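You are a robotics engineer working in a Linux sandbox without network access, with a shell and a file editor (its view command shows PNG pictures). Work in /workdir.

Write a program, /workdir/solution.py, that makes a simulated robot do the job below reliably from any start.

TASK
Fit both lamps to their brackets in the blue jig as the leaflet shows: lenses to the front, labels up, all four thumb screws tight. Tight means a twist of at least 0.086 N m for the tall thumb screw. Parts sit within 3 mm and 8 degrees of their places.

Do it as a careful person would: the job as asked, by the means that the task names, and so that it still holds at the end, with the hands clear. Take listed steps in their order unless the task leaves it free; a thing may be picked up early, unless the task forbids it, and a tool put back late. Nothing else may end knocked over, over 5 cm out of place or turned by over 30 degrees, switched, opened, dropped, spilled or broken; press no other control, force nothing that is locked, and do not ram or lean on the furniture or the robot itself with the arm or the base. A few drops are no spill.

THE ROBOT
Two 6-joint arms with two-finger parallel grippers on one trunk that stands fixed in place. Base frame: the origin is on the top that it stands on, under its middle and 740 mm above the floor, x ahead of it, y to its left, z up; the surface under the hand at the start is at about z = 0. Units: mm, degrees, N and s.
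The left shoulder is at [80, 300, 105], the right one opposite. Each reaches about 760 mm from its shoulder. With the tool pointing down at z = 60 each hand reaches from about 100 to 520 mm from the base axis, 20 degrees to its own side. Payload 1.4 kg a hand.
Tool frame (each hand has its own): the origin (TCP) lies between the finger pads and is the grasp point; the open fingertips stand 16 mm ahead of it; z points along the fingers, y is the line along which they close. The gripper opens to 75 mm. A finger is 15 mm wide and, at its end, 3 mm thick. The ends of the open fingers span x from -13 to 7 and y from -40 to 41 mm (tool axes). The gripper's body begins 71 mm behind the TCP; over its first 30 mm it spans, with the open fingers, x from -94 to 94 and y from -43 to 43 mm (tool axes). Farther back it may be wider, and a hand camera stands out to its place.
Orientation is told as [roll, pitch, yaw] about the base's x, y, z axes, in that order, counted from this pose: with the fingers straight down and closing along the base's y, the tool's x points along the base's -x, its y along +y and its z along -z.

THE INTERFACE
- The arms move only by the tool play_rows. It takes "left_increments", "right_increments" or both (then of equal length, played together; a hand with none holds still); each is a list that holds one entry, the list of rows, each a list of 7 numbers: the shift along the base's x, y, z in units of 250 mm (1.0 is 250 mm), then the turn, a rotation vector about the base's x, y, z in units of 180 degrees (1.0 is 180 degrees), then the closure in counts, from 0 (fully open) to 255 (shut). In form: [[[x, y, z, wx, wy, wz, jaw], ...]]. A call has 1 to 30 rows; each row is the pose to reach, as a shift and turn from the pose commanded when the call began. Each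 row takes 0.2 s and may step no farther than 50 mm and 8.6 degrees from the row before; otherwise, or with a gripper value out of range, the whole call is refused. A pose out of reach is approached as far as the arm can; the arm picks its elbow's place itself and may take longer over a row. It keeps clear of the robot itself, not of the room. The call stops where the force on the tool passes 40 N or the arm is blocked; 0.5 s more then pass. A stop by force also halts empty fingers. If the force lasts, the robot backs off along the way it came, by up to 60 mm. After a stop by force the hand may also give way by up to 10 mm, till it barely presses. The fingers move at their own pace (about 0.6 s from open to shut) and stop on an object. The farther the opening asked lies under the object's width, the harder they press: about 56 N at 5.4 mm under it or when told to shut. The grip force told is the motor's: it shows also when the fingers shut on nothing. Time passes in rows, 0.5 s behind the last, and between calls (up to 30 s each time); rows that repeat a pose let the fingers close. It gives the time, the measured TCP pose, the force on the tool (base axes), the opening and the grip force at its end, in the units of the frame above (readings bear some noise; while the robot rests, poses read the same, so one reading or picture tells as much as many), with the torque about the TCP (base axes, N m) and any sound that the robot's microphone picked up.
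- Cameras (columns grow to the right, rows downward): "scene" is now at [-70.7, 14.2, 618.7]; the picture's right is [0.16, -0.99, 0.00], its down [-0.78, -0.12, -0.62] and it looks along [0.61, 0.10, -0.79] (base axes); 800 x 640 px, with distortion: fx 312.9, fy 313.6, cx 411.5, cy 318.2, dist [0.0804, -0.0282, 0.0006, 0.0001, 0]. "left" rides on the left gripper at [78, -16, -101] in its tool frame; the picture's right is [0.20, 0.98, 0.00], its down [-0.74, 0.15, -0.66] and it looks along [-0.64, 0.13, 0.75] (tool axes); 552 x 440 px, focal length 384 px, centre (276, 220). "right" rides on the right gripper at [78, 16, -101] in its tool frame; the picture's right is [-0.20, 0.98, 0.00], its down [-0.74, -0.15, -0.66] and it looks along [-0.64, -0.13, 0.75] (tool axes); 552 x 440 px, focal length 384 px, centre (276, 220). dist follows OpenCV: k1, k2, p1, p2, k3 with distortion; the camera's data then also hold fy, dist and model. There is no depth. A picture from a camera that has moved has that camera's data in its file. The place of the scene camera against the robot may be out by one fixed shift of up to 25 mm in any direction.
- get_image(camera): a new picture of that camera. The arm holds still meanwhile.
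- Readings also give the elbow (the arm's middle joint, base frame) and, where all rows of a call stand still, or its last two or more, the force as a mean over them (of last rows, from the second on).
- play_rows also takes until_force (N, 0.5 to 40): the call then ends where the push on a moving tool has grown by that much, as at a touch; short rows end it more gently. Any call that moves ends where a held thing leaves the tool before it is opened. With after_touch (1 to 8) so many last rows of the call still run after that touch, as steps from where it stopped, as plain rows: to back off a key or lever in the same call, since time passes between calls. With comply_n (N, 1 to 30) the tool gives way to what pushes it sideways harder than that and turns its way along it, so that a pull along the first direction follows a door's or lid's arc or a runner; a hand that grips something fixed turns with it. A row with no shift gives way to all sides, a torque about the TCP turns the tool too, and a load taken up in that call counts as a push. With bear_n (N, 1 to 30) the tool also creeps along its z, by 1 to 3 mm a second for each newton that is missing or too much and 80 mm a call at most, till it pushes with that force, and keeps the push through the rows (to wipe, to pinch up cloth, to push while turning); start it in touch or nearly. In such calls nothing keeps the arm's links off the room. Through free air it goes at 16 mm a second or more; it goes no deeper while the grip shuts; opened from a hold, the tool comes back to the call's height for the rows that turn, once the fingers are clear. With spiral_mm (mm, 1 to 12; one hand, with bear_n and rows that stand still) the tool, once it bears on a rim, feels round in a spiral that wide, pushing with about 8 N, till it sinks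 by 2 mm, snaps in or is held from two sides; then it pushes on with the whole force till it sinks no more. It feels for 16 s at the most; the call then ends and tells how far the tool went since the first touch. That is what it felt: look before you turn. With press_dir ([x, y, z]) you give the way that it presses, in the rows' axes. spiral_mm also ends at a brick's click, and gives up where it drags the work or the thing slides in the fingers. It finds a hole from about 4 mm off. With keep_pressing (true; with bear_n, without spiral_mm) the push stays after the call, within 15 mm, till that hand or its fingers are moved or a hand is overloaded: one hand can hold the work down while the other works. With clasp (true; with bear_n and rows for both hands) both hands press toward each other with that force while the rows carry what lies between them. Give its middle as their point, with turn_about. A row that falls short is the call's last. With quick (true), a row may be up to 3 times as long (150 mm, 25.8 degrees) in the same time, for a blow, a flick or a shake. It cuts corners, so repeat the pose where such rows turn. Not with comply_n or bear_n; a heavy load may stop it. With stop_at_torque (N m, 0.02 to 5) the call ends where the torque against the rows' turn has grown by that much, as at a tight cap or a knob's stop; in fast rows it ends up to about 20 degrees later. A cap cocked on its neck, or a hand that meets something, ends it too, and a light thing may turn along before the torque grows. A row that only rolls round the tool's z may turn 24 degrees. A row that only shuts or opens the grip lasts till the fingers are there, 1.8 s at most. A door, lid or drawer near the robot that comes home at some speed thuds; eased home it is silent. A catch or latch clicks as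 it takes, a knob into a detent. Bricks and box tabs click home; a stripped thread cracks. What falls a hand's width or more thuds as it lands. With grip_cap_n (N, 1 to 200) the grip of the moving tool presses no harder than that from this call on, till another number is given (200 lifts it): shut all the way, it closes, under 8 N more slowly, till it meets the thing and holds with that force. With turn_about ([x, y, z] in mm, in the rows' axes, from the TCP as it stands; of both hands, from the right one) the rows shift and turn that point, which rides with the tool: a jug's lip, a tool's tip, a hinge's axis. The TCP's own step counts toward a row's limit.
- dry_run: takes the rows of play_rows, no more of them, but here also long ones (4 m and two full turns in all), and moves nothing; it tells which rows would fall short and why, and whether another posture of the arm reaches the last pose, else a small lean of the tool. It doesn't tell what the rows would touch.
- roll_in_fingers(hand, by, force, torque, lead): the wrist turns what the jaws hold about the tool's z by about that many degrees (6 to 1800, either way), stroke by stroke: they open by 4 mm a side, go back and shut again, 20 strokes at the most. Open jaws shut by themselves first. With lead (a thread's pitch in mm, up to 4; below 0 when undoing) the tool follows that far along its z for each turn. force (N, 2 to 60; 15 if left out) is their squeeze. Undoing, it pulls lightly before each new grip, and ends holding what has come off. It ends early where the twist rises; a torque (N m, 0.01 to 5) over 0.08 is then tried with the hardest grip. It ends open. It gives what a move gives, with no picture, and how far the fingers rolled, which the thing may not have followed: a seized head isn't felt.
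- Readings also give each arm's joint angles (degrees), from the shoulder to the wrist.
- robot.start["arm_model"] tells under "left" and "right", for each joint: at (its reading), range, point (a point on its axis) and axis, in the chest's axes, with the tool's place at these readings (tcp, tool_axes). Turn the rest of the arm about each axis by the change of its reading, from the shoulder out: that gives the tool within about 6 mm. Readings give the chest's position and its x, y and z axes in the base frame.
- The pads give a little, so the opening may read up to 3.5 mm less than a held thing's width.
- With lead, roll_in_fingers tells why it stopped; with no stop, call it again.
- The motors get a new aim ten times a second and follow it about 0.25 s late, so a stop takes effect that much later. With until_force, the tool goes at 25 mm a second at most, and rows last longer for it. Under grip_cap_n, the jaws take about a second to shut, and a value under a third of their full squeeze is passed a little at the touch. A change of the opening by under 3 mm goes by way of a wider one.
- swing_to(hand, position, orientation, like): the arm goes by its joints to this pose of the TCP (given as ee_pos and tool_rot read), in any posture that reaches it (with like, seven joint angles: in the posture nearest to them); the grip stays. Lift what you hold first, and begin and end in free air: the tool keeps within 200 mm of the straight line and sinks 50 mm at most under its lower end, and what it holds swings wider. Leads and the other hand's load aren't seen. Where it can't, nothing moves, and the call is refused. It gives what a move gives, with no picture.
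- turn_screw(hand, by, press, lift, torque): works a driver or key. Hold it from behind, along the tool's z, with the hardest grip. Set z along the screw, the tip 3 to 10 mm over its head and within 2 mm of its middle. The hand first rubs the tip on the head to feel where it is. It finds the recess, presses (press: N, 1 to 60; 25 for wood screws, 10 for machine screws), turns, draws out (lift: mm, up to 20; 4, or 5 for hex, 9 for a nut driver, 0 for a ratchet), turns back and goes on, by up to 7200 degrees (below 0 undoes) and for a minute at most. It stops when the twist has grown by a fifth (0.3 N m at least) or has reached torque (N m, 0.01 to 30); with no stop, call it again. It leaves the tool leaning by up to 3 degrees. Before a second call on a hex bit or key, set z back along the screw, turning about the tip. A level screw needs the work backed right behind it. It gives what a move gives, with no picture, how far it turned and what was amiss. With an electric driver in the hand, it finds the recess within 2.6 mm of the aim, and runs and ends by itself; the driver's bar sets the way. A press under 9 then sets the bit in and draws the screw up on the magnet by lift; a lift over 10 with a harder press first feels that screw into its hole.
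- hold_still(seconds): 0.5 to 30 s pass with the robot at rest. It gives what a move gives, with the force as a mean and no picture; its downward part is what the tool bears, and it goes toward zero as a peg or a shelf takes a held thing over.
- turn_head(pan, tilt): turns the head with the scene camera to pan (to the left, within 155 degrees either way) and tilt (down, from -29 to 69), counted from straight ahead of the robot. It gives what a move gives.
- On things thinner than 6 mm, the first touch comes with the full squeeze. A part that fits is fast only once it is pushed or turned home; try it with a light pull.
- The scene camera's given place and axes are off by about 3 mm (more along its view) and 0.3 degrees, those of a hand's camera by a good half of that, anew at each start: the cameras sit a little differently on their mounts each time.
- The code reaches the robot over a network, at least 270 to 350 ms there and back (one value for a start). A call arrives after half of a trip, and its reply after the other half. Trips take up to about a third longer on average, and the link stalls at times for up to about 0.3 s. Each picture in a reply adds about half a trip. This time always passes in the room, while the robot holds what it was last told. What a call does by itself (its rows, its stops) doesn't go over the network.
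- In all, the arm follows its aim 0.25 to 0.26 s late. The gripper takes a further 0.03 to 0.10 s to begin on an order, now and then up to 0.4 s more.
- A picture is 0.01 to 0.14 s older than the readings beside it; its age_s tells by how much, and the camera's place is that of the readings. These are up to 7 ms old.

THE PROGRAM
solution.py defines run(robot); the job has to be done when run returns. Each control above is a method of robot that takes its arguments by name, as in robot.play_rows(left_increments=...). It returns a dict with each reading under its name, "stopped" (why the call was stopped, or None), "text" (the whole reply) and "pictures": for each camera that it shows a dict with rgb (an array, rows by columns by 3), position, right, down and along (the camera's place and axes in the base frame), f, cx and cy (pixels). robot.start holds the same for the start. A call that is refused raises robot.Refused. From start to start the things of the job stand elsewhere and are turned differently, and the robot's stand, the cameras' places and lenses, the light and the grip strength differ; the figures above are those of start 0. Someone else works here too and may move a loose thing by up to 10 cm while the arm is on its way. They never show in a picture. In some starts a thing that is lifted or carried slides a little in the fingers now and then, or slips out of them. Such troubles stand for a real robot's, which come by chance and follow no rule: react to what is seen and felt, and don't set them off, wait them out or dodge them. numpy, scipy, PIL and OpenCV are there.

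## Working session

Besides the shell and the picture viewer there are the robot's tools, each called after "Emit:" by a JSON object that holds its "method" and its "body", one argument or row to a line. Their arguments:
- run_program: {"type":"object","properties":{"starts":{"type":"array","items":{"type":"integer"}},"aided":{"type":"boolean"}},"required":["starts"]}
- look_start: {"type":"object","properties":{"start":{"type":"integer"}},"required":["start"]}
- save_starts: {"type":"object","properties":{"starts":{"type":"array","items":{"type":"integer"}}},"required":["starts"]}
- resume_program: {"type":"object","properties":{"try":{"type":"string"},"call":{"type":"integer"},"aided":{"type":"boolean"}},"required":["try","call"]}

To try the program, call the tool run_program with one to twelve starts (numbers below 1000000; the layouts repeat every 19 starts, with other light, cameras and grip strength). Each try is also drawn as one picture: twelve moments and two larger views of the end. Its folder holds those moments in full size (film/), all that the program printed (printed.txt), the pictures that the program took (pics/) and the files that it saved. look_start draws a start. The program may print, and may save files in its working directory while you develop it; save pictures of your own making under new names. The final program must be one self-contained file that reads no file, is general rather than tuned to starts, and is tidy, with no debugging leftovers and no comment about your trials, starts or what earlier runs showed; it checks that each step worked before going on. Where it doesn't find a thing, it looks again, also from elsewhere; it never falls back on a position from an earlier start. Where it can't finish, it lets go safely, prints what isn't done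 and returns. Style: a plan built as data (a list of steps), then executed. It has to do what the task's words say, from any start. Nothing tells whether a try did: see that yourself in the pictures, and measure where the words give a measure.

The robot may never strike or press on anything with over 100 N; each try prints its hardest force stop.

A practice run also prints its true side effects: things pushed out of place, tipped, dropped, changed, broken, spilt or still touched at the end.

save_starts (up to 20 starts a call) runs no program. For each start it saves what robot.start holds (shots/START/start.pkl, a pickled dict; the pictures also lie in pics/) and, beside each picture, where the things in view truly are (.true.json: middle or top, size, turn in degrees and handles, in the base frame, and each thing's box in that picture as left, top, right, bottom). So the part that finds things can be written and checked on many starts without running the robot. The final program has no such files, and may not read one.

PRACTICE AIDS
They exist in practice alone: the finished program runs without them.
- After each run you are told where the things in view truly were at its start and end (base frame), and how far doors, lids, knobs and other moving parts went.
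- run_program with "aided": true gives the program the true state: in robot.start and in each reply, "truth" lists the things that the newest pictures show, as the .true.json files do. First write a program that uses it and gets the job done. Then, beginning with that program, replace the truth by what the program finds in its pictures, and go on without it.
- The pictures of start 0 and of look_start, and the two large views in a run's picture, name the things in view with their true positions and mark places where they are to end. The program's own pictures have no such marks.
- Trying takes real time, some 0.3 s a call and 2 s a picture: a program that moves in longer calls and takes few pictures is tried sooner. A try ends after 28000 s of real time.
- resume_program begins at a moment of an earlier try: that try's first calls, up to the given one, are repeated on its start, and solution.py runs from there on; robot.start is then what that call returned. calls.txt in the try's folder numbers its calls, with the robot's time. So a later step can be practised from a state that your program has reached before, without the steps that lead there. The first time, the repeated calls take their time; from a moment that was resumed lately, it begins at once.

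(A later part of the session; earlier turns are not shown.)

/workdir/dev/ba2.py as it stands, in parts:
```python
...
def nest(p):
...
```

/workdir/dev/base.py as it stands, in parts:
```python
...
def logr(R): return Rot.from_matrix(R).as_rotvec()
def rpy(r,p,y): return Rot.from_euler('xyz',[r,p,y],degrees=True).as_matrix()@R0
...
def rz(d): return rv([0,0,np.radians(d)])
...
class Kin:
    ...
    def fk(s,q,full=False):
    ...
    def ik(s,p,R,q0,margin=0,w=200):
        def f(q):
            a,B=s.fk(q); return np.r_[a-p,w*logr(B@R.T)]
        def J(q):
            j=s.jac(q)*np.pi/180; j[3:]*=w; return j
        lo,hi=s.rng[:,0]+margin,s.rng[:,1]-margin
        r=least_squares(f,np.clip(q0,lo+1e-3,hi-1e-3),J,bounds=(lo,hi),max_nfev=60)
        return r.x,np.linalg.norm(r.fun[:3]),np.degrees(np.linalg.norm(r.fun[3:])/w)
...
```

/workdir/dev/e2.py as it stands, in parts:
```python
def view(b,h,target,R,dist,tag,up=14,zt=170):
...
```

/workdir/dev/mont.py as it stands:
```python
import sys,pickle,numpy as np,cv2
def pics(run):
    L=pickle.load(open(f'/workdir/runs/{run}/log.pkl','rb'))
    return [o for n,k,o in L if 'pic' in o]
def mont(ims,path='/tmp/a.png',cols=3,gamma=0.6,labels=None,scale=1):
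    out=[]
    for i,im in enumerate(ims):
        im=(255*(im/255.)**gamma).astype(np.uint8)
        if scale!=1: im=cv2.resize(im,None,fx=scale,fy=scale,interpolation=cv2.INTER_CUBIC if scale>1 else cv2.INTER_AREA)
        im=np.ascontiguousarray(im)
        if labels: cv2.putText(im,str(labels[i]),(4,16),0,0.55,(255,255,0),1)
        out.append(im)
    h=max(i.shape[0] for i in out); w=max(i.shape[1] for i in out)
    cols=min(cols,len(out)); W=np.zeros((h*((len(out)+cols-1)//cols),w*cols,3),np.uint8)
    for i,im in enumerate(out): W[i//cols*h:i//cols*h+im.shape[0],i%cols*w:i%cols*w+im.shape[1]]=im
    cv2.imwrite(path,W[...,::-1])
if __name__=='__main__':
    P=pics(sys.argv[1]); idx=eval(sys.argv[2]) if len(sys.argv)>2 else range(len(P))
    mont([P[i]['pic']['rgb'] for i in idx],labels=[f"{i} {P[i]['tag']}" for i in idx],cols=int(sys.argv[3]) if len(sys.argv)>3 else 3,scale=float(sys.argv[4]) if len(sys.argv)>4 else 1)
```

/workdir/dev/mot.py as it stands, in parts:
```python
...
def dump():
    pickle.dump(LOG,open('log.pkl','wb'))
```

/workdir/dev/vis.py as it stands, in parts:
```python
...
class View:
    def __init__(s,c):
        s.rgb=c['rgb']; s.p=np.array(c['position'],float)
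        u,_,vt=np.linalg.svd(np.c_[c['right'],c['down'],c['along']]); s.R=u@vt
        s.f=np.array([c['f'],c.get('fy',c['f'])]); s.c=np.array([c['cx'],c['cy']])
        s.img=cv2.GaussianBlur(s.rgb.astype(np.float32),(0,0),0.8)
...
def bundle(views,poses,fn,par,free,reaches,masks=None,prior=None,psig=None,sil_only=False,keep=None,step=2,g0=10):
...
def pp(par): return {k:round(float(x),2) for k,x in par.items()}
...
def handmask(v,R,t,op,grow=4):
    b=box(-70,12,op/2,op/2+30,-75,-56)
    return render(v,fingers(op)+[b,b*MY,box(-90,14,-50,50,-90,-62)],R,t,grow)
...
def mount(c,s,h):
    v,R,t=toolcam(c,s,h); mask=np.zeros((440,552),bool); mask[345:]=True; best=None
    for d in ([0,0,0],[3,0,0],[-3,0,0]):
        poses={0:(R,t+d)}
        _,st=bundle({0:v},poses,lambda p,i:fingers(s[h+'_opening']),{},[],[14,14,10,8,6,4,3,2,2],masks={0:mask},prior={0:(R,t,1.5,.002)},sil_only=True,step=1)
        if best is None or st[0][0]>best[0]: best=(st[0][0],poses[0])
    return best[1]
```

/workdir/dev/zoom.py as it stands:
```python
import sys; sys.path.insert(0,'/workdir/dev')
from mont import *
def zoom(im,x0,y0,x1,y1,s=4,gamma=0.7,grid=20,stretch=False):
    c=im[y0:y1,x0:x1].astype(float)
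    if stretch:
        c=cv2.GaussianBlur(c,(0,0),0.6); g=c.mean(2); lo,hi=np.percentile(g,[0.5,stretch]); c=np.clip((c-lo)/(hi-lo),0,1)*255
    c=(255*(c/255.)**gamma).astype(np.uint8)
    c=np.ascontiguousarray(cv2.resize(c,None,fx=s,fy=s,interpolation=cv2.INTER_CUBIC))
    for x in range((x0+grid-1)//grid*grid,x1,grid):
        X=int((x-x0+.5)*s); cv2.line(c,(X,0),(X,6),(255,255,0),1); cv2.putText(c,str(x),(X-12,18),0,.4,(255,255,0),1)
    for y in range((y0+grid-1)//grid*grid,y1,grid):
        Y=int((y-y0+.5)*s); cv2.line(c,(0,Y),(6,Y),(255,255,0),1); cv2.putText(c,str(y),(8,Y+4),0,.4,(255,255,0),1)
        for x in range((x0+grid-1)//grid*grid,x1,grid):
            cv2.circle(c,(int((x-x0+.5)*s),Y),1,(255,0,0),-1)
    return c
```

```bash
cd /workdir/dev
cat > ba6.py <<'E'
from ba2 import *
par=pickle.load(open('/tmp/ba4.pkl','rb'))[0]; par={k:v*.938 for k,v in par.items()}
def jig(p,i=None):
    n=nest(p); return n+[a+[p['sp'],0,0] for a in n]
def grav(k,q):
    p,R,A,Pt=k.fk(q,True)
    c=[(1,1.4,(Pt[1]+Pt[2])/2),(2,1.0,(Pt[2]+Pt[3])/2),(3,.45,(Pt[3]+Pt[4])/2),(4,.4,Pt[5]),(5,.7,p+R@[-44,0,-90])]
    return np.array([sum(m*9.81e-3*np.cross(x-Pt[j],[0,0,-1])@A[j] for l,m,x in c if l>=j) for j in range(6)])
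s0=pickle.load(open('../shots/6/start.pkl','rb')); K={h:Kin(s0,h) for h in ('left','right')}
M={h:mount(s0['pictures'][h],s0,h) for h in K}
off={'left':[1.45,.01,.15,-1.14,2.07,1.1],'right':[-.32,.44,.49,.74,1.2,-1.14]}
views={};poses={};masks={};info={}
for run in ('003_start6','004_start6'):
  for i,o in enumerate(pics(run)):
    if o['tag']!='jig': continue
    v=View(o['pic']); st=o['state']; h=min(K,key=lambda h:np.linalg.norm(v.p-st[h+'_ee_pos'])); k=(run,i)
    q=K[h].ik(np.array(st[h+'_ee_pos']),rpy(*st[h+'_tool_rot']),np.array(st[h+'_joint angles'])[Kin.IDX])[0]
    p,R=K[h].fk(q+off[h]); Rm,tm=M[h]
    views[k]=v; masks[k]=handmask(v,Rm,tm,75); poses[k]=(Rm@R.T@rz(-.75),Rm@R.T@([300,16.5,60.1]-p)+tm); info[k]=(h,q,o.get('qc'))
blue=lambda X,k:(k%9<8)
bundle(views,poses,jig,par,[],[10,10,8,6,4,4],masks,keep=blue)
par,st=bundle(views,poses,jig,par,[k for k in par if k[0]!='g' and k!='w'],[3,3,2,2,2],masks,g0=6,step=1.5)
print(pp(par)); print([(int(a),float(b)) for a,b in st.values()])
D=[]
for k in poses:
    h,q,qc=info[k]; Rj,tj=poses[k]; D.append((k,h,q,grav(K[h],q),Rj.T@M[h][0],Rj.T@M[h][1],-Rj.T@tj,np.zeros(6) if qc is None else np.clip((qc-q)/[.35,1.2,.9,.9,.9,.7],-1,1)))
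pickle.dump((par,D),open('/tmp/ba6.pkl','wb'))
E
cat > ba7.py <<'E'
from vis import *
par,D=pickle.load(open('/tmp/ba6.pkl','rb'))
s0=pickle.load(open('../shots/6/start.pkl','rb')); K={h:Kin(s0,h) for h in ('left','right')}
def res(x,mode,out=False):
    r=[]
    for i,h,q,g,Rt,dt,c,f in D:
        o=x[5:11] if h=='left' else x[11:17]
        dq=o+(x[17:23]*g if mode&1 else 0)+(x[23:29]*f if mode&2 else 0)+(x[29:35]*np.tanh(g/.1) if mode&4 else 0)
        if mode&8: dq=dq+(x[35:41] if h=='left' else x[41:47])*(q-[30,20,80,60,80,0])/57
        p,R=K[h].fk(q+dq); Q=rz(x[3])
        e=np.r_[x[:3]+Q@(c*x[4]+dt)-p,np.degrees(logr(Q@Rt@R.T))]
        r.append(e if out else e*[1,1,1,4,4,4])
    return np.array(r) if out else np.r_[np.ravel(r),x[5:]*.2]
for mode in (0,1,3,7,15):
    r=least_squares(res,np.r_[298,20,56,0,1,np.zeros(42)],args=(mode,),loss='soft_l1')
    print(mode,r.x[:4],'scale %.4f sp %.2f'%(r.x[4],r.x[4]*par['sp']),'rms',res(r.x,mode,True).std(0))
    if mode in(1,7,15): print(r.x[5:].reshape(-1,6))
    if mode==3: print(np.c_[res(r.x,mode,True),[d[7] for d in D]][27:37])
E
time python3 ba6.py; python3 ba7.py
```

```text
{'xf': -28.12, 'xb': 33.77, 'w': 45.02, 't': 8.85, 'sx': 11.89, 'si': 41.5, 'sh': 8.37, 'sj': 38.67, 'sk': 4.24, 'fx1': -24.38, 'fw': 22.02, 'fh': 21.74, 'fx2': -21.29, 'fh2': 13.84, 'fx3': -19.27, 'fh3': 12.25, 'fx4': -14.96, 'fh4': 6.84, 'bx0': 16.32, 'bx1': 27.47, 'bh0': 14.73, 'bh1': 16.03, 'bx2': 15.29, 'bh2': 10.84, 'px1': 33.73, 'pi': 14.12, 'ph0': 25.02, 'ph1': 29.08, 'qx0': -21.65, 'qx1': 25.31, 'qw': 23.59, 'qh': -53.01, 'gx0': -54.42, 'gx1': 195.21, 'gw': 54.91, 'gt': 0.21, 'sp': 136.19}
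[(889, 0.22), (471, 0.22), (502, 0.23), (489, 0.28), (624, 0.27), (750, 0.23), (514, 0.28), (467, 0.27), (942, 0.22), (539, 0.22), (1000, 0.23), (734, 0.24), (773, 0.22), (830, 0.23), (475, 0.24), (468, 0.24), (784, 0.27), (460, 0.26), (249, 0.31), (652, 0.25), (245, 0.32), (620, 0.26), (940, 0.24), (477, 0.25), (962, 0.25), (646, 0.25), (762, 0.24), (880, 0.22), (846, 0.23), (864, 0.23), (710, 0.24), (782, 0.22), (870, 0.22), (510, 0.23), (201, 0.32), (525, 0.23), (226, 0.23), (170, 0.33), (515, 0.23), (724, 0.23), (730, 0.26), (783, 0.23), (626, 0.24), (691, 0.23), (784, 0.23), (438, 0.23), (472, 0.25), (413, 0.25), (212, 0.25), (279, 0.24), (428, 0.24)]
0 [300.62  16.43  59.82  -0.87] scale 0.9977 sp 135.87 rms [1.13 0.75 1.14 0.31 0.41 0.39]
1 [300.88  16.12  60.34  -0.88] scale 0.9969 sp 135.77 rms [1.03 0.76 0.97 0.3  0.43 0.39]
[[ 1.52  0.58  2.11 -1.23  2.2   1.01]
 [-0.45  0.76  2.8   0.48  1.16 -1.27]
 [ 0.   -0.04 -0.43  0.69 -0.24  0.06]
 [ 0.    0.    0.    0.    0.    0.  ]
 [ 0.    0.    0.    0.    0.    0.  ]
 [ 0.    0.    0.    0.    0.    0.  ]
 [ 0.    0.    0.    0.    0.    0.  ]]
3 [301.18  16.11  60.36  -0.88] scale 0.9965 sp 135.71 rms [0.99 0.61 0.96 0.29 0.43 0.36]
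[[-0.42 -0.53 -0.78 -0.15 -0.03 -0.02 -1.    0.45 -1.   -0.81 -0.17 -0.95]
 [ 0.13 -0.33 -0.31 -0.08 -0.02 -0.06  0.98  0.92  0.84  1.    0.94  1.  ]
 [-0.59 -0.38 -0.62 -0.22 -0.04 -0.04 -1.   -0.44 -1.   -0.97 -0.93 -0.97]
 [-0.56 -0.22 -1.3  -0.3  -0.1   0.13 -1.   -1.   -1.   -0.64 -1.   -1.  ]
 [-0.38 -0.36 -0.55 -0.12 -0.07  0.05  1.    0.01  1.    0.96  1.    1.  ]
 [-0.05  0.42 -0.56 -0.02 -0.19  0.18 -0.77  0.02 -1.   -1.   -0.88 -0.76]
 [ 0.09  0.04  2.14  0.05 -0.11 -0.01 -0.75  0.05 -1.   -0.91 -1.    0.83]
 [-0.57  0.65 -2.25  1.48  0.56  0.39  1.    1.    0.51  1.    1.    0.91]
 [ 0.62 -0.15  2.11  0.07 -0.06 -0.1  -1.   -0.05 -1.   -0.7  -1.   -0.98]
 [-0.41 -0.02  1.32  0.16 -0.19 -0.   -0.83 -1.   -0.68 -1.   -1.   -0.81]]
7 [301.24  16.06  60.24  -0.89] scale 0.9970 sp 135.78 rms [0.96 0.61 0.96 0.28 0.43 0.36]
[[ 1.46  0.17  0.49 -1.27  2.2   0.99]
 [-0.52  0.34  1.2   0.45  1.17 -1.3 ]
 [-0.   -0.04 -0.46  0.75 -0.91  0.05]
 [-0.16 -0.07  0.01  0.   -0.03  0.03]
 [ 0.    0.51  1.75  0.01  0.22  0.51]
 [ 0.    0.    0.    0.    0.    0.  ]
 [ 0.    0.    0.    0.    0.    0.  ]]
15 [300.58  17.53  56.9   -0.69] scale 0.9943 sp 135.42 rms [0.89 0.65 0.83 0.26 0.43 0.36]
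[[ 1.35  0.39  0.57 -2.28  2.23  1.07]
 [-0.25  1.15  0.52 -0.43  1.22 -1.23]
 [-0.   -0.24 -0.11  0.98 -1.16  0.01]
 [-0.16 -0.06  0.01  0.01 -0.05  0.02]
 [ 0.    1.59  1.11 -0.11  0.23  0.14]
 [ 0.08  1.41 -0.35  0.44 -0.39  0.07]
 [-0.15  0.85 -0.51  0.49  0.11  0.08]]
real	0m10.261s
user	0m15.412s
sys	0m0.243s
```

```bash
cd /workdir; cat > /tmp/z.py <<'E'
import sys; sys.path.insert(0,'/workdir/dev')
from zoom import *
P=pics('002_start6'); Q=pics('003_start6')
mont([zoom(P[10]['pic']['rgb'],175,20,390,180,s=3,gamma=.45),zoom(P[12]['pic']['rgb'],200,0,350,205,s=3,gamma=.45),zoom(P[4]['pic']['rgb'],360,70,510,200,s=4,gamma=.45)],gamma=1)
E
python3 /tmp/z.py
```

```text
(no output)
```

View /tmp/a.png

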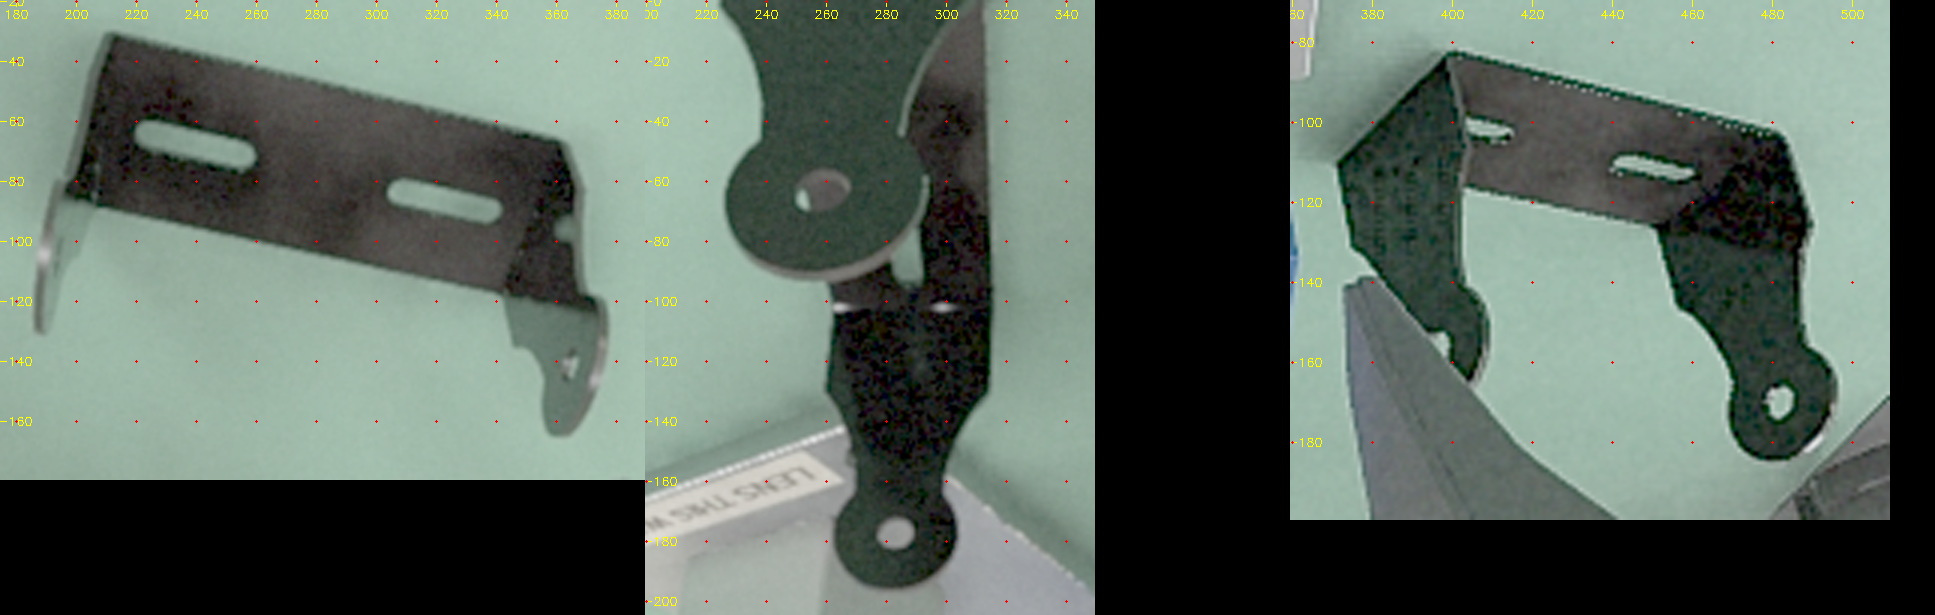

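```bash
cd /workdir; cat > /tmp/z.py <<'E'
import sys; sys.path.insert(0,'/workdir/dev')
from zoom import *
P=pics('002_start6'); Q=pics('003_start6')
mont([zoom(P[7]['pic']['rgb'],190,10,380,200,s=3,gamma=.45),zoom(P[8]['pic']['rgb'],175,15,365,215,s=3,gamma=.45),zoom(P[9]['pic']['rgb'],190,0,370,195,s=3,gamma=.45),
 zoom(P[11]['pic']['rgb'],210,225,350,370,s=4,gamma=.45),zoom(P[12]['pic']['rgb'],412,160,552,305,s=4,gamma=.45),zoom(P[3]['pic']['rgb'],230,250,344,364,s=5,gamma=.45)],gamma=1)
E
python3 /tmp/z.py
```

```text
(no output)
```

View /tmp/a.png

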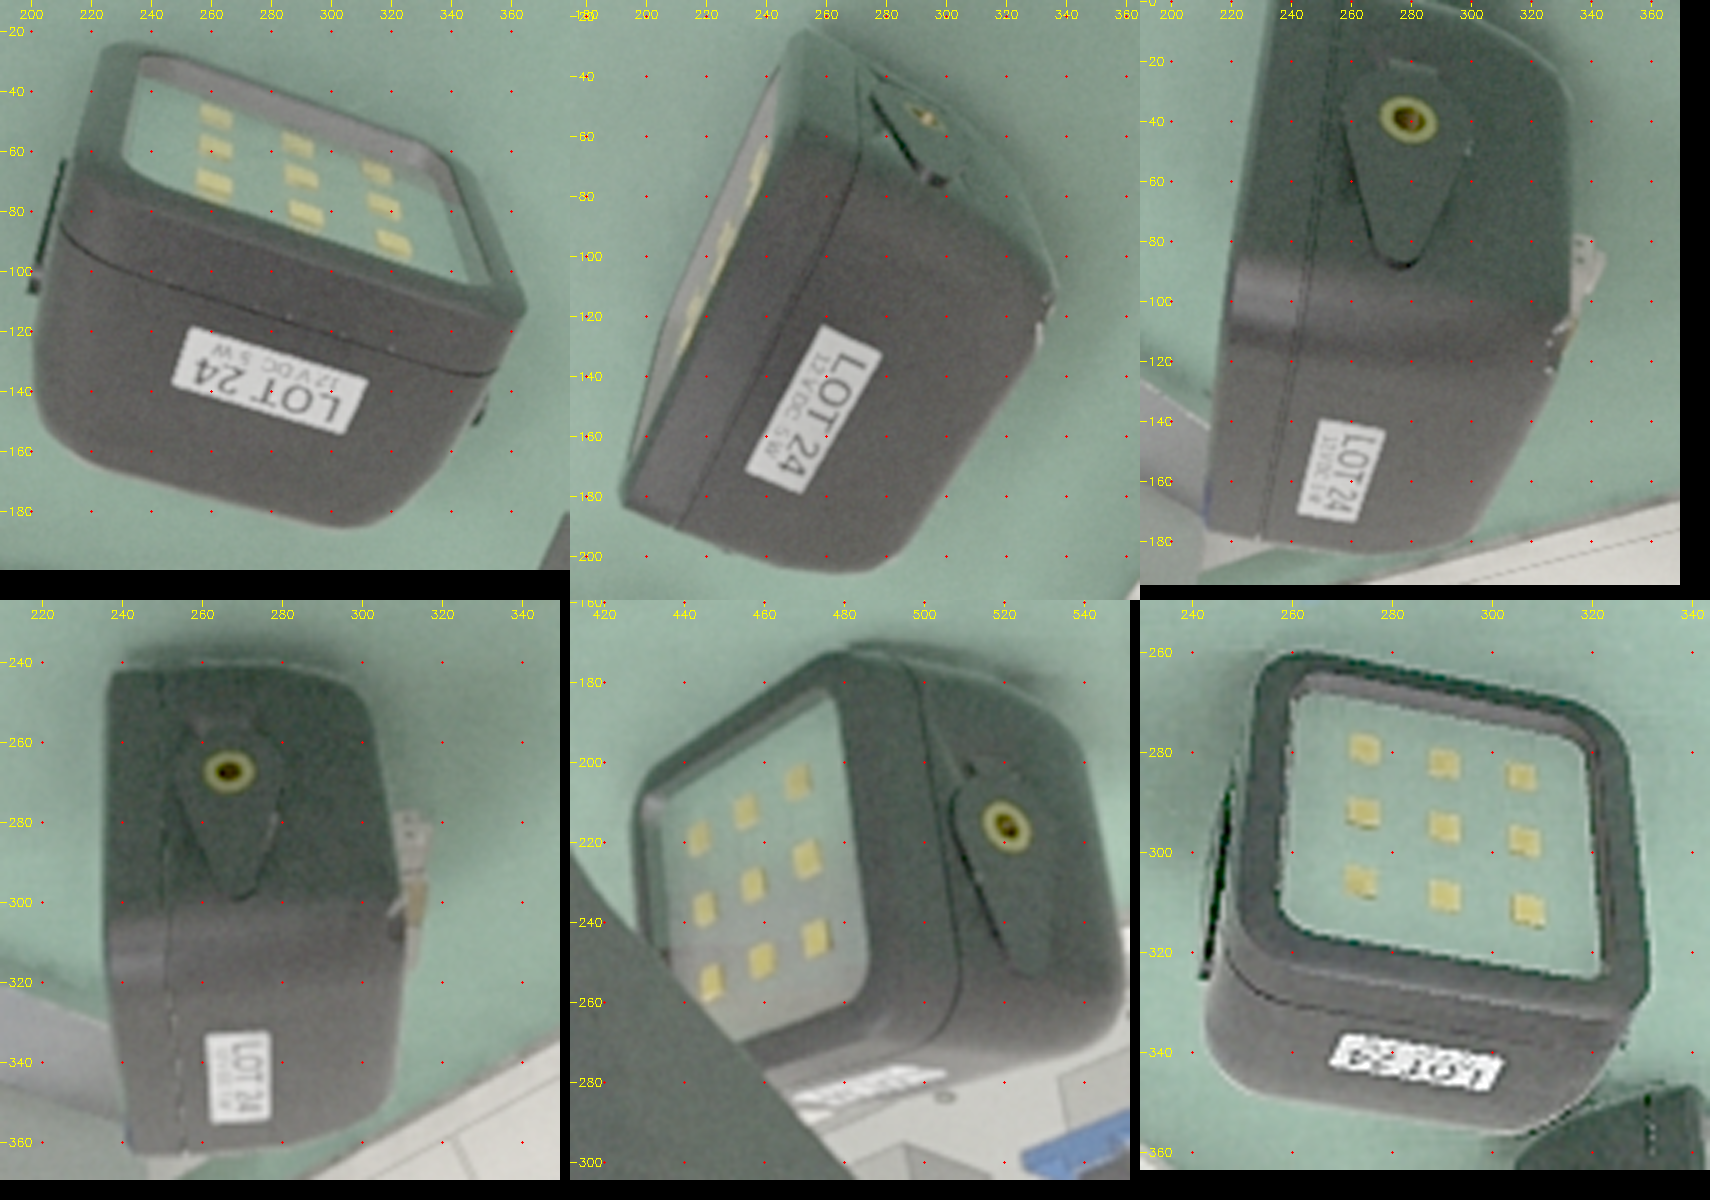

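```bash
mkdir -p /workdir/src; cd /workdir/src; cat > a_geom.py <<'E'
"""Fit two lamps to their brackets in the blue jig and tighten the four thumb screws.

Units are mm, degrees and N. A pose is a 4 x 4 matrix. The hands' readings are off by degrees, so every grasp
and every placing is aimed by fitting solid models of the parts to the hand cameras' pictures.
"""
import cv2
import numpy as np
from scipy.optimize import least_squares
from scipy.spatial import ConvexHull
from scipy.spatial.transform import Rotation

# ---------------------------------------------------------------- poses

X, Y, Z = np.eye(3)
inv = np.linalg.inv
norm = np.linalg.norm
DOWN = np.diag([-1.0, 1.0, -1.0, 1.0])
SIDE = {"left": 1, "right": -1}


def unit(v):
    return v / np.maximum(norm(v, axis=-1, keepdims=True), 1e-12)


def shift(*v):
    pose = np.eye(4)
    pose[:3, 3] = np.ravel(v)
    return pose


def turn(axis, degrees=1.0):
    pose = np.eye(4)
    pose[:3, :3] = cv2.Rodrigues(np.radians(np.asarray(axis, float) * degrees))[0]
    return pose


def turn_of(pose):
    """The rotation vector of a pose, in degrees."""
    return Rotation.from_matrix(pose[:3, :3]).as_rotvec(degrees=True)


def apply(pose, points):
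    return np.asarray(points, float) @ pose[:3, :3].T + pose[:3, 3]


def nudged(pose, step):
    """The pose shifted by step[:3] and turned about its own origin by step[3:], in the outer axes."""
    out = turn(step[3:]) @ pose
    out[:3, 3] = pose[:3, 3] + step[:3]
    return out


def gap(pose, origin):
    """The step that nudges origin into pose."""
    return np.r_[pose[:3, 3] - origin[:3, 3], turn_of(pose @ inv(origin))]


def frame(position, x, y, z):
    u, _, vt = np.linalg.svd(np.column_stack([x, y, z]))
    pose = shift(position)
    pose[:3, :3] = u @ vt
    return pose


def tool_pose(position, angles):
    """A pose from a position and the robot's roll, pitch and yaw."""
    return shift(position) @ turn(Z, angles[2]) @ turn(Y, angles[1]) @ turn(X, angles[0]) @ DOWN


def heading(pose):
    return np.degrees(np.arctan2(pose[1, 0], pose[0, 0]))


def lean(pose):
    return np.degrees(np.arccos(np.clip(pose[2, 2], -1, 1)))


E
cat > b_vision.py <<'E'
# ---------------------------------------------------------------- fitting solid models to pictures

def box(x0, x1, y0, y1, z0, z1):
    return np.array([[x, y, z] for x in (x0, x1) for y in (y0, y1) for z in (z0, z1)], float)


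def flat(outline, axis, at):
    return np.insert(np.array(outline, float), axis, at, 1)


def prism(outline, axis, low, high):
    return np.vstack([flat(outline, axis, low), flat(outline, axis, high)])


def circle(radius, corners=24):
    angle = np.arange(corners) * 2 * np.pi / corners
    return radius * np.column_stack([np.cos(angle), np.sin(angle)])


def oblong(a, b):
    return np.array([[a, b], [-a, b], [-a, -b], [a, -b]], float)


def rounded(a, b, radius):
    arc = circle(radius, 16)
    return np.vstack([np.roll(arc, -4 * k, 0)[:5] + corner for k, corner in enumerate(oblong(a - radius, b - radius))])


def both_sides(*solids):
    return [solid * [1, side, 1] for side in (1, -1) for solid in solids]


class Shape:
    """Convex solids of one tone ("blue" or "dark"), and bright marks given as (outline, normal)."""

    def __init__(self, tone, solids, marks=()):
        self.tone, self.solids, self.planes = tone, solids, []
        self.corners = np.vstack(solids + [outline for outline, _ in marks])
        edges, first = [], 0
        for solid in solids:
            hull = ConvexHull(solid)
            normals = hull.equations[:, :3]
            self.planes.append(np.unique(hull.equations.round(5), axis=0))
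            for i, (triangle, neighbours) in enumerate(zip(hull.simplices, hull.neighbors)):
                for k, j in enumerate(neighbours):
                    if j > i and normals[i] @ normals[j] < 0.9999:
                        edges.append(np.r_[np.delete(triangle, k) + first, 0, normals[i], normals[j]])
            first += len(solid)
        for outline, normal in marks:
            for i in range(len(outline)):
                inward = unit(outline.mean(0) - (outline[i] + outline[i - 1]) / 2)
                edges.append(np.r_[first + i, first + (i - 1) % len(outline), 1, normal, inward])
            first += len(outline)
        edges = np.array(edges)
        self.ends, self.is_mark = edges[:, :2].astype(int), edges[:, 2] > 0
        self.face_a, self.face_b = edges[:, 3:6], edges[:, 6:]

    def hides(self, eye, points):
        """Which points lie behind one of the solids, seen from the eye."""
        ways, hidden = unit(eye - points), np.zeros(len(points), bool)
        for planes in self.planes:
            rate = ways @ planes[:, :3].T
            cut = -(points @ planes[:, :3].T + planes[:, 3] + 0.05) / np.where(np.abs(rate) < 1e-9, 1e-9, rate)
            enter = np.maximum(np.where(rate < 0, cut, -1e9).max(1), 0)
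            leave = np.minimum(np.where(rate >= 0, cut, 1e9).min(1), norm(eye - points, axis=1))
            hidden |= leave - enter > 0.4
        return hidden

    def edge_points(self, eye, spacing):
        """Visible points on edges: edge numbers, places along them, and which of them lie on a solid's rim."""
        a, b = self.corners[self.ends.T]
        front_a, front_b = ((eye - a) * self.face_a).sum(1) > 0, ((eye - a) * self.face_b).sum(1) > 0
        rim = (front_a != front_b) & ~self.is_mark
        crease = front_a & ((self.face_a * self.face_b).sum(1) < 0.85) & (self.tone == "blue")
        facing = (unit(eye - a) * self.face_a).sum(1) > 0.3
        chosen = np.flatnonzero(np.where(self.is_mark, facing, rim | crease))
        counts = np.maximum(1, np.round(norm(b - a, axis=1)[chosen] / spacing)).astype(int)
        edge = np.repeat(chosen, counts)
        along = np.concatenate([(np.arange(n) + 0.5) / n for n in counts])[:, None]
        seen = self.is_mark[edge] | ~self.hides(eye, a[edge] + along * (b - a)[edge])
        return edge[seen], along[seen], rim[edge[seen]]


class View:
    """A picture as a pinhole camera would take it, with the camera's reported pose."""

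    def __init__(self, picture):
        self.rgb = picture["rgb"]
        self.pose = frame(picture["position"], picture["right"], picture["down"], picture["along"])
        self.focal = np.array([picture["f"], picture.get("fy", picture["f"])], float)
        self.centre = np.array([picture["cx"], picture["cy"]], float)
        if picture.get("dist") is not None:
            matrix = np.array([[self.focal[0], 0, self.centre[0]], [0, self.focal[1], self.centre[1]], [0, 0, 1]])
            self.rgb = cv2.undistort(self.rgb, matrix, np.array(picture["dist"], float))
        self.smooth = cv2.GaussianBlur(self.rgb.astype(np.float32), (0, 0), 0.8)
        red, green, blue = np.moveaxis(self.smooth, 2, 0)
        self.blueness = (blue - (red + green) / 2) / (red + green + blue + 30)
        self.brightness = np.log(self.smooth.mean(2) + 25)
        self.blocked = np.zeros(self.rgb.shape[:2], bool)

    def pixels(self, points):
        return points[..., :2] / np.maximum(points[..., 2:], 1.0) * self.focal + self.centre

    def rays(self, pixels):
        pixels = np.asarray(pixels, float)
        return unit(np.concatenate([(pixels - self.centre) / self.focal, np.ones(pixels.shape[:-1] + (1,))], -1))

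    def cover(self, solids, pose, grow=0):
        """The pixels covered by solids at this pose in the camera's frame."""
        mask = np.zeros(self.rgb.shape[:2], np.uint8)
        for solid in solids:
            points = apply(pose, solid)
            points = points[points[:, 2] > 10]
            if len(points) > 2:
                outline = cv2.convexHull((np.clip(self.pixels(points), -3000, 3000) * 8).astype(np.int32))
                cv2.fillConvexPoly(mask, outline, 1, shift=3)
        return (cv2.dilate(mask, np.ones((2 * grow + 1,) * 2, np.uint8)) if grow else mask) > 0


def sample(image, pixels):
    pixels = pixels.astype(np.float32)
    return cv2.remap(image, pixels[..., 0], pixels[..., 1], cv2.INTER_LINEAR, borderMode=cv2.BORDER_REPLICATE)


class Edges:
    """A shape's edges as they should appear at a pose, and the picture's edges found across each of them."""

    def __init__(self, view, shape, pose, reach, others=()):
        eye = inv(pose)[:3, 3]
        edge, along, rim = shape.edge_points(eye, min(max(norm(eye), 100), 400) / 100)
        a, b = shape.corners[shape.ends[edge].T]
        points, mark = a + along * (b - a), shape.is_mark[edge]
        across = unit(np.cross(b - a, eye - points))
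        bright_side = shape.face_b[edge] + shape.face_a[edge] * ~mark[:, None]
        across *= np.sign((across * bright_side).sum(1, keepdims=True))
        pixels = view.pixels(apply(pose, points))
        tangent = unit(view.pixels(apply(pose, points + 0.01 * unit(b - a))) - pixels)
        normal = tangent[:, ::-1] * [1, -1]
        normal *= np.sign(((view.pixels(apply(pose, points + 0.01 * across)) - pixels) * normal).sum(1, keepdims=True))
        size = np.array(view.rgb.shape[1::-1])
        inside = (apply(pose, points)[:, 2] > 10) & (pixels > 3).all(1) & (pixels < size - 4).all(1)
        at, beside = (np.clip(p, 0, size - 1).round().astype(int) for p in (pixels, pixels + 2.5 * normal))
        outline = rim & ~view.cover(shape.solids, pose)[beside[:, 1], beside[:, 0]]
        use = inside & ~view.blocked[at[:, 1], at[:, 0]] & (outline | mark | (shape.tone == "blue"))
        for other, where in others:
            to_other = inv(where) @ pose
            use[use] = ~other.hides(apply(to_other, eye), apply(to_other, points[use] + across[use]))
            if other.tone == "dark" == shape.tone:
                use &= mark | ~view.cover(other.solids, where)[beside[:, 1], beside[:, 0]]
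        self.view, self.edge, self.along = view, edge[use], along[use]
        self.points, self.pixels, self.normal = points[use], pixels[use], normal[use]
        self.signed = (outline | mark)[use]
        if use.any():
            self._search(shape.tone, reach)

    def _search(self, tone, reach):
        steps = np.arange(-np.ceil(reach) - 2, np.ceil(reach) + 2.1, 0.5)
        line = self.pixels[:, None] + self.normal[:, None] * steps[:, None]
        colour, level = sample(self.view.smooth, line), sample(self.view.brightness, line)
        slope = norm(colour[:, 2:] - colour[:, :-2], axis=2)
        before, here, after = slope[:, 1:-3], slope[:, 2:-2], slope[:, 3:-1]
        peak = (here >= before) & (here > after)
        self.offsets = steps[3:-3] + 0.25 * peak * (before - after) / np.minimum(before - 2 * here + after, -1e-6)
        if tone == "blue":
            blue = sample(self.view.blueness, line)
            contrast = (blue[:, :-6] - blue[:, 6:]) / 0.12
            contrast = np.where(self.signed[:, None], contrast, here / 12 * (blue[:, 3:-3] > 0.12))
        else:
            contrast = (level[:, 6:] - level[:, :-6]) / 0.25
        self.strength = peak * np.clip(contrast, 0, 1) ** 2

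    def match(self, pose, width):
        """Each point's distance from its edge in pixels, its weight, and the distance's slopes by a nudge."""
        points = apply(pose, self.points)
        moved = ((self.view.pixels(points) - self.pixels) * self.normal).sum(1)
        errors = moved[:, None] - self.offsets
        belief = self.strength * np.exp(-0.5 * (errors / width) ** 2)
        total = belief.sum(1)
        rate = self.normal * self.view.focal / points[:, 2:]
        rate = np.column_stack([rate, -(rate * points[:, :2]).sum(1) / points[:, 2]])
        slopes = np.column_stack([rate, np.radians(np.cross(points - pose[:3, 3], rate))])
        return (belief * errors).sum(1) / (total + 1e-9), total / (total + 0.15), slopes


class Fit:
    """A shape's pose in the camera's frame, drawn from a guess onto the picture's edges.

    doubt is the guess's covariance; reach is how many pixels it may be off; others are (shape, pose) in the way.
    """

    def __init__(self, view, shape, guess, doubt, reach=8.0, others=()):
        self.pose, self.support, self.share, self.information = guess, 0.0, 0.0, np.zeros((6, 6))
        prior, width = inv(doubt), reach / 1.5
        for last in [False] * int(np.ceil(np.log(width / 0.8) / np.log(1.5)) + 1) + [True]:
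            edges = Edges(view, shape, self.pose, 2.5 * width + 1, others)
            if len(edges.points) < 10:
                self.support = self.share = 0.0
                return
            for _ in range(5):
                errors, weights, slopes = edges.match(self.pose, width)
                trust = weights / (4 * width ** 2)
                self.information = slopes.T @ (slopes * trust[:, None])
                pull = slopes.T @ (errors * trust) + prior @ gap(self.pose, guess)
                self.pose = nudged(self.pose, -np.linalg.solve(self.information + prior, pull))
            if last:
                self.support = weights[edges.signed].sum() / 0.87
                self.share = self.support / max(edges.signed.sum(), 1)
            width = max(width / 1.5, 0.8)


def spread(mm, degrees, axes=np.eye(4)):
    """The covariance of a pose from its likely shifts and turns along the given axes."""
    both = np.kron(np.eye(2), axes[:3, :3])
    return both @ np.diag(np.r_[np.ones(3) * mm, np.ones(3) * degrees] ** 2) @ both.T


def slide(view, shape, pose, likeness, reach):
    """Swing a pose about the camera till the shape covers what looks most like it."""
    mask = view.cover(shape.solids, pose)[::2, ::2]
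    if not mask.any():
        return pose
    r = int(reach) // 2
    score = cv2.copyMakeBorder((likeness * ~view.blocked)[::2, ::2].astype(np.float32), r, r, r, r, cv2.BORDER_CONSTANT)
    score = cv2.matchTemplate(score, mask.astype(np.float32), cv2.TM_CCORR)
    move = (np.array(np.unravel_index(score.argmax(), score.shape))[::-1] - r) * 2
    middle = np.argwhere(mask).mean(0)[::-1] * 2
    return turn(np.degrees(np.cross(view.rays(middle), view.rays(middle + move)))) @ pose


E
cd ../dev; cat > lib.py <<'E'
import sys,glob,pickle,json
sys.path.insert(0,'/workdir/dev')
from mont import mont,pics
from zoom import zoom
import numpy as np
np.set_printoptions(precision=2,suppress=True,linewidth=170)
for f in sorted(glob.glob('/workdir/src/[a-z]_*.py')): exec(compile(open(f).read(),f,'exec'))
def draw(v,items,s=2,crop=None,gamma=.6):
    x0,y0,x1,y1=crop or (0,0,*v.rgb.shape[1::-1])
    im=cv2.resize((255*(v.rgb[y0:y1,x0:x1]/255.)**gamma).astype(np.uint8),None,fx=s,fy=s,interpolation=cv2.INTER_CUBIC)
    for j,(sh,T) in enumerate(items):
        E=Edges(v,sh,T,2,[o for k,o in enumerate(items) if k!=j])
        for u in (E.pixels-[x0,y0]+.5)*s-.5: cv2.circle(im,(int(round(u[0])),int(round(u[1]))),1 if s>1 else 0,[(255,0,0),(255,255,0),(255,0,255),(0,255,255)][j%4],-1)
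    return im
def around(v,sh,T,pad=12,size=None):
    u=v.pixels(apply(T,sh.corners)); c=(u.min(0)+u.max(0))/2; r=size/2 if size else (u.max(0)-u.min(0)).max()/2+pad
    H,W=v.rgb.shape[:2]
    return int(max(c[0]-r,0)),int(max(c[1]-r,0)),int(min(c[0]+r,W)),int(min(c[1]+r,H))
def pp(par): return {k:round(float(x),2) for k,x in par.items()}
def bundle(obs,fn,par,free,widths,psig={},tied=None):
    "obs: list of dict(view,pose,guess,doubt,others)"
    par=dict(par); p0=dict(par); n=len(free)
    for w in widths:
        sh=fn(par); dV=[]
        for a in free:
            q=dict(par); q[a]+=.01; dV.append((fn(q,True)-sh.corners)/.01)
        H=np.diag([1/psig.get(a,1.5)**2 for a in free]); b=H@np.array([par[a]-p0[a] for a in free]); keep=[]
        for o in obs:
            E=Edges(o['view'],sh,o['pose'],2.5*w+1,o.get('others',()))
            if len(E.points)<10: o['share']=0; continue
            r,wt,J=E.match(o['pose'],w); o['share']=wt[E.signed].mean()/.87; o['n']=len(r); wt=wt/(w*w)*(o['share']>.35)
            G=J[:,:3]@o['pose'][:3,:3]; i,j=sh.ends[E.edge].T
            Jp=np.array([((d[i]*(1-E.along)+d[j]*E.along)*G).sum(1) for d in dV]).T
            P=inv(o['doubt']); A=inv(J.T@(J*wt[:,None])+P); B=Jp.T@(J*wt[:,None]); g=J.T@(wt*r)+P@gap(o['pose'],o['guess'])
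            H=H+Jp.T@(Jp*wt[:,None])-B@A@B.T; b=b+Jp.T@(wt*r)-B@A@g; keep.append((o,A,B,g))
        x=-np.linalg.solve(H,b)
        for a,d in zip(free,x): par[a]+=d
        for o,A,B,g in keep: o['pose']=nudged(o['pose'],-A@(g+B.T@x))
    print('sd',dict(zip(free,np.sqrt(np.diag(inv(H))).round(2).tolist())))
    return par
def shp(tone,solids,marks,raw): return np.vstack(solids+[m for m,_ in marks]) if raw else Shape(tone,solids,marks)
E
cat > ba8.py <<'E'
from lib import *
import vis,base
s0=pickle.load(open('../shots/6/start.pkl','rb')); K={h:base.Kin(s0,h) for h in SIDE}
def T4(R,t): T=np.eye(4); T[:3,:3]=R; T[:3,3]=t; return T
M={h:vis.mount(s0['pictures'][h],s0,h) for h in K}
off={'left':[1.45,.01,.15,-1.14,2.07,1.1],'right':[-.32,.44,.49,.74,1.2,-1.14]}
V=[]
for run in ('002_start6','003_start6','004_start6'):
  for i,o in enumerate(pics(run)):
    if o['tag']=='scene' or 'dist' in o['pic']: continue
    v=View(o['pic']); st=o['state']; h=min(K,key=lambda h:norm(v.pose[:3,3]-st[h+'_ee_pos']))
    p,R=K[h].fk(np.array(st[h+'_joint angles'])[K[h].IDX]+off[h])
    v.blocked=vis.handmask(vis.View(o['pic']),*M[h],st[h+'_opening']); v.pose=T4(R,p)@inv(T4(*M[h])); v.tag=(run[:3],i,o['tag']); v.hand=h; v.st=st; v.M=T4(*M[h]); V.append(v)
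O=lambda p:type('o',(),p)
BR=dict(w=38,t=1.6,d=14.5,d1=12.6,z1=20,d2=8.8,z2=28,d3=7,z3=36,r=10,h=46.5,sl0=11,sl1=30,sw=2.6)
def bracket(p,raw=False):
    g=O(p); ear=lambda o:prism(o,1,g.w-g.t,g.w); tr=lambda a,z,b,y:[(a,z),(-a,z),(-b,y),(b,y)]
    return shp('dark',[box(-g.d,g.d,-g.w,g.w,0,g.t)]+both_sides(ear(tr(g.d,0,g.d1,g.z1)),ear(tr(g.d1,g.z1,g.d2,g.z2)),ear(tr(g.d2,g.z2,g.d3,g.z3)),ear(tr(g.d3,g.z3,g.d3,g.h)),ear(circle(g.r)+[0,g.h])),[],raw)
LA=dict(xf=-21,w=32.5,h=33.3,r=9,x1=2,x2=16,w2=30.5,h2=31.3,x3=23.5,w3=25,h3=26,r3=9,by=34.5,br=8.5,bz=22,bt=3,ir=3.6,iz=0,lx=0,la=6,lb=14.5,ex=-17,ep=12.7,eq=12.7,es=2,ww=26.5,wh=27.3,wr=5,cx=32,ix=0)
def lamp(p,raw=False):
    g=O(p); body=np.vstack([flat(rounded(a,b,r),0,x) for x,a,b,r in((g.xf,g.w,g.h,g.r),(g.x1,g.w,g.h,g.r),(g.x2,g.w2,g.h2,g.r),(g.x3,g.w3,g.h3,g.r3))])
    boss=prism(np.vstack([circle(g.br,12),circle(g.bt,6)+[0,g.bz]]),1,-g.by,g.by)
    marks=[(flat(oblong(g.la,g.lb)+[g.lx,0],2,g.h),Z)]+[(flat(circle(g.ir,12)+[g.ix,g.iz],1,s*g.by),s*Y) for s in(1,-1)]
    marks+=[(flat(oblong(g.es,g.es)+[i*g.ep,j*g.eq],0,g.ex),-X) for i in(-1,0,1) for j in (-1,0,1) if 0]+[(flat(rounded(g.ww,g.wh,g.wr),0,g.xf),-X)]
    return shp('dark',[body,boss],marks,raw)
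def gather(sh,places,maxd=330,minn=120):
    obs=[]
    for v in V:
        if v.tag[0]=='004': continue
        for P in places:
            G=inv(v.pose)@P
            if G[2,3]<60 or norm(G[:3,3])>maxd: continue
            oth=[(JIG,inv(v.pose)@JP)]+[(s,inv(v.pose)@Q) for s,Q in ALL if norm(Q-P)>1]
            if len(Edges(v,sh,G,2,oth).points)<minn: continue
            D=spread(2,.7); f=Fit(v,sh,G,D,8,oth)
            obs.append(dict(view=v,pose=f.pose,guess=G,doubt=spread(2,.5),others=oth,s0=f.share,P=P))
    return obs
import ba2
jp=pickle.load(open('/tmp/ba6.pkl','rb'))[0]
def jig(p,raw=False):
    n=ba2.nest(p)[:8]; return shp('blue',n+[a+[p['sp'],0,0] for a in n],[],raw)
JIG=jig(jp); JP=shift(300.6,16.4,60)@turn(Z,-.85)
BP=[shift(204,114,0)@turn(Z,60),shift(295,261,0)@turn(Z,30)]
LP=[shift(398,157,33.3)@turn(Z,41)@shift(-6,0,0),shift(433,304,33.3)@turn(Z,-7)@shift(-6,0,0)]
ALL=[(bracket(BR),P) for P in BP]+[(lamp(LA),P) for P in LP]
if __name__=='__main__':
    ims=[]
    for fn,par,pl,fix in((bracket,BR,BP,'w '),(lamp,LA,LP,'h ex ep eq es cx ix')):
        obs=gather(fn(par),pl); par=bundle(obs,fn,par,[k for k in par if k not in fix.split()],[3,3,2.5,2,2,1.5,1.5,1.2,1,1,.8,.8,.8,.8]); print(pp(par))
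        for o in obs: print(o['view'].tag,o['n'],round(o['s0'],2),round(o['share'],2),gap(o['view'].pose@o['pose'],o['P']))
        obs.sort(key=lambda o:o['pose'][2,3]); sh=fn(par)
        ims+=[draw(o['view'],[(sh,o['pose'])],2,around(o['view'],sh,o['pose'],size=220),.45) for o in obs[:4]]
    mont(ims,cols=4,gamma=1)
E
time python3 ba8.py
```

```text
sd {'t': 0.07, 'd': 0.04, 'd1': 0.08, 'z1': 0.28, 'd2': 0.2, 'z2': 0.5, 'd3': 0.09, 'z3': 0.52, 'r': 0.06, 'h': 0.21, 'sl0': 1.5, 'sl1': 1.5, 'sw': 1.5}
{'w': 38.0, 't': 1.27, 'd': 14.43, 'd1': 14.57, 'z1': 17.62, 'd2': 10.0, 'z2': 25.95, 'd3': 7.58, 'z3': 34.26, 'r': 10.37, 'h': 46.1, 'sl0': 11.0, 'sl1': 30.0, 'sw': 2.6}
('002', 4, 'nestR2') 132 0.9 0.96 [ 1.54  1.84 -1.33  0.02  0.17 -1.05]
('002', 10, 'br') 207 0.92 0.94 [ 2.37 -1.73 -1.78  0.21  0.63 -0.47]
('002', 11, 'br2') 166 0.88 0.97 [ 1.74 -1.46 -3.54  0.31  0.64 -0.69]
('002', 12, 'br3') 130 0.89 0.97 [ 2.68 -1.78 -2.    0.08  0.23 -0.86]
('003', 17, 'jig') 122 0.91 0.97 [-0.98  2.68 -1.92 -0.1   0.18 -0.79]
sd {'xf': 0.1, 'w': 0.06, 'r': 0.13, 'x1': 0.43, 'x2': 0.33, 'w2': 0.12, 'h2': 0.17, 'x3': 0.14, 'w3': 0.16, 'h3': 0.14, 'r3': 0.38, 'by': 0.07, 'br': 0.29, 'bz': 0.53, 'bt': 0.38, 'ir': 0.09, 'iz': 0.18, 'lx': 0.11, 'la': 0.03, 'lb': 0.05, 'ww': 0.05, 'wh': 0.05, 'wr': 0.18}
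{'xf': -20.37, 'w': 33.54, 'h': 33.3, 'r': 11.69, 'x1': 6.95, 'x2': 18.55, 'w2': 32.1, 'h2': 30.54, 'x3': 25.81, 'w3': 27.76, 'h3': 26.33, 'r3': 8.36, 'by': 35.72, 'br': 9.03, 'bz': 20.87, 'bt': 3.41, 'ir': 3.98, 'iz': -0.37, 'lx': -0.35, 'la': 4.72, 'lb': 13.14, 'ex': -17.0, 'ep': 12.7, 'eq': 12.7, 'es': 2.0, 'ww': 25.74, 'wh': 27.68, 'wr': 4.29, 'cx': 32.0, 'ix': 0.0}
('002', 5, 'nestR3') 175 0.71 0.89 [ 0.73 -8.79 -1.49  1.11  0.4   1.01]
('002', 7, 'lamp') 270 0.78 0.87 [ 3.99 -2.57 -0.81  0.04 -0.38 -0.7 ]
('002', 8, 'lampside') 204 0.58 0.72 [ 4.74 -4.08  0.39  0.4   0.05 -0.21]
('002', 9, 'lampside2') 188 0.71 0.94 [ 2.87 -3.24 -0.31  0.07  0.28 -0.42]
('002', 10, 'br') 192 0.82 0.91 [ 2.63 -4.66 -0.68  0.35 -1.04  0.29]
('002', 11, 'br2') 224 0.8 0.97 [ 1.1  -2.07 -1.14  0.39 -0.87 -0.16]
('002', 12, 'br3') 139 0.79 0.9 [ 2.3  -2.05 -1.43  0.21 -0.77 -0.96]
('002', 14, 'nestL2') 141 0.87 0.94 [ 1.82 -5.16 -0.33  0.5  -0.69 -0.84]
('003', 0, 'jaw0') 198 0.76 0.97 [ 1.97 -2.12 -0.3  -0.16 -0.19 -0.73]
('003', 1, 'jaw90') 205 0.8 0.96 [ 2.42 -2.06 -0.8   0.14 -0.11 -0.48]
('003', 2, 'jaw170') 197 0.83 0.96 [ 2.15 -1.15 -0.78  0.38 -0.21 -0.68]
('003', 3, 'jaw255') 184 0.84 0.96 [ 1.85 -1.16 -0.69  0.51 -0.21 -0.58]
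('003', 4, 'jaw0') 196 0.75 0.97 [ 1.73 -1.72 -0.11 -0.13 -0.2  -0.7 ]
('003', 15, 'jig') 155 0.73 0.87 [ 4.61 -5.63 -0.01  1.34 -0.38  1.17]
('003', 19, 'jig') 169 0.85 0.86 [ 2.41 -5.57  1.77  1.44 -0.13  0.49]
('003', 20, 'jig') 129 0.87 0.97 [ 1.69 -3.39  1.77  0.76 -0.74  0.2 ]
('003', 25, 'jig') 196 0.75 0.94 [ 0.91 -3.46  4.28  1.16 -1.38 -0.92]
('003', 39, 'jig') 190 0.78 0.97 [ 2.19 -5.82  0.08  0.4  -0.95 -0.5 ]
real	0m4.998s
user	0m4.341s
sys	0m0.700s
```

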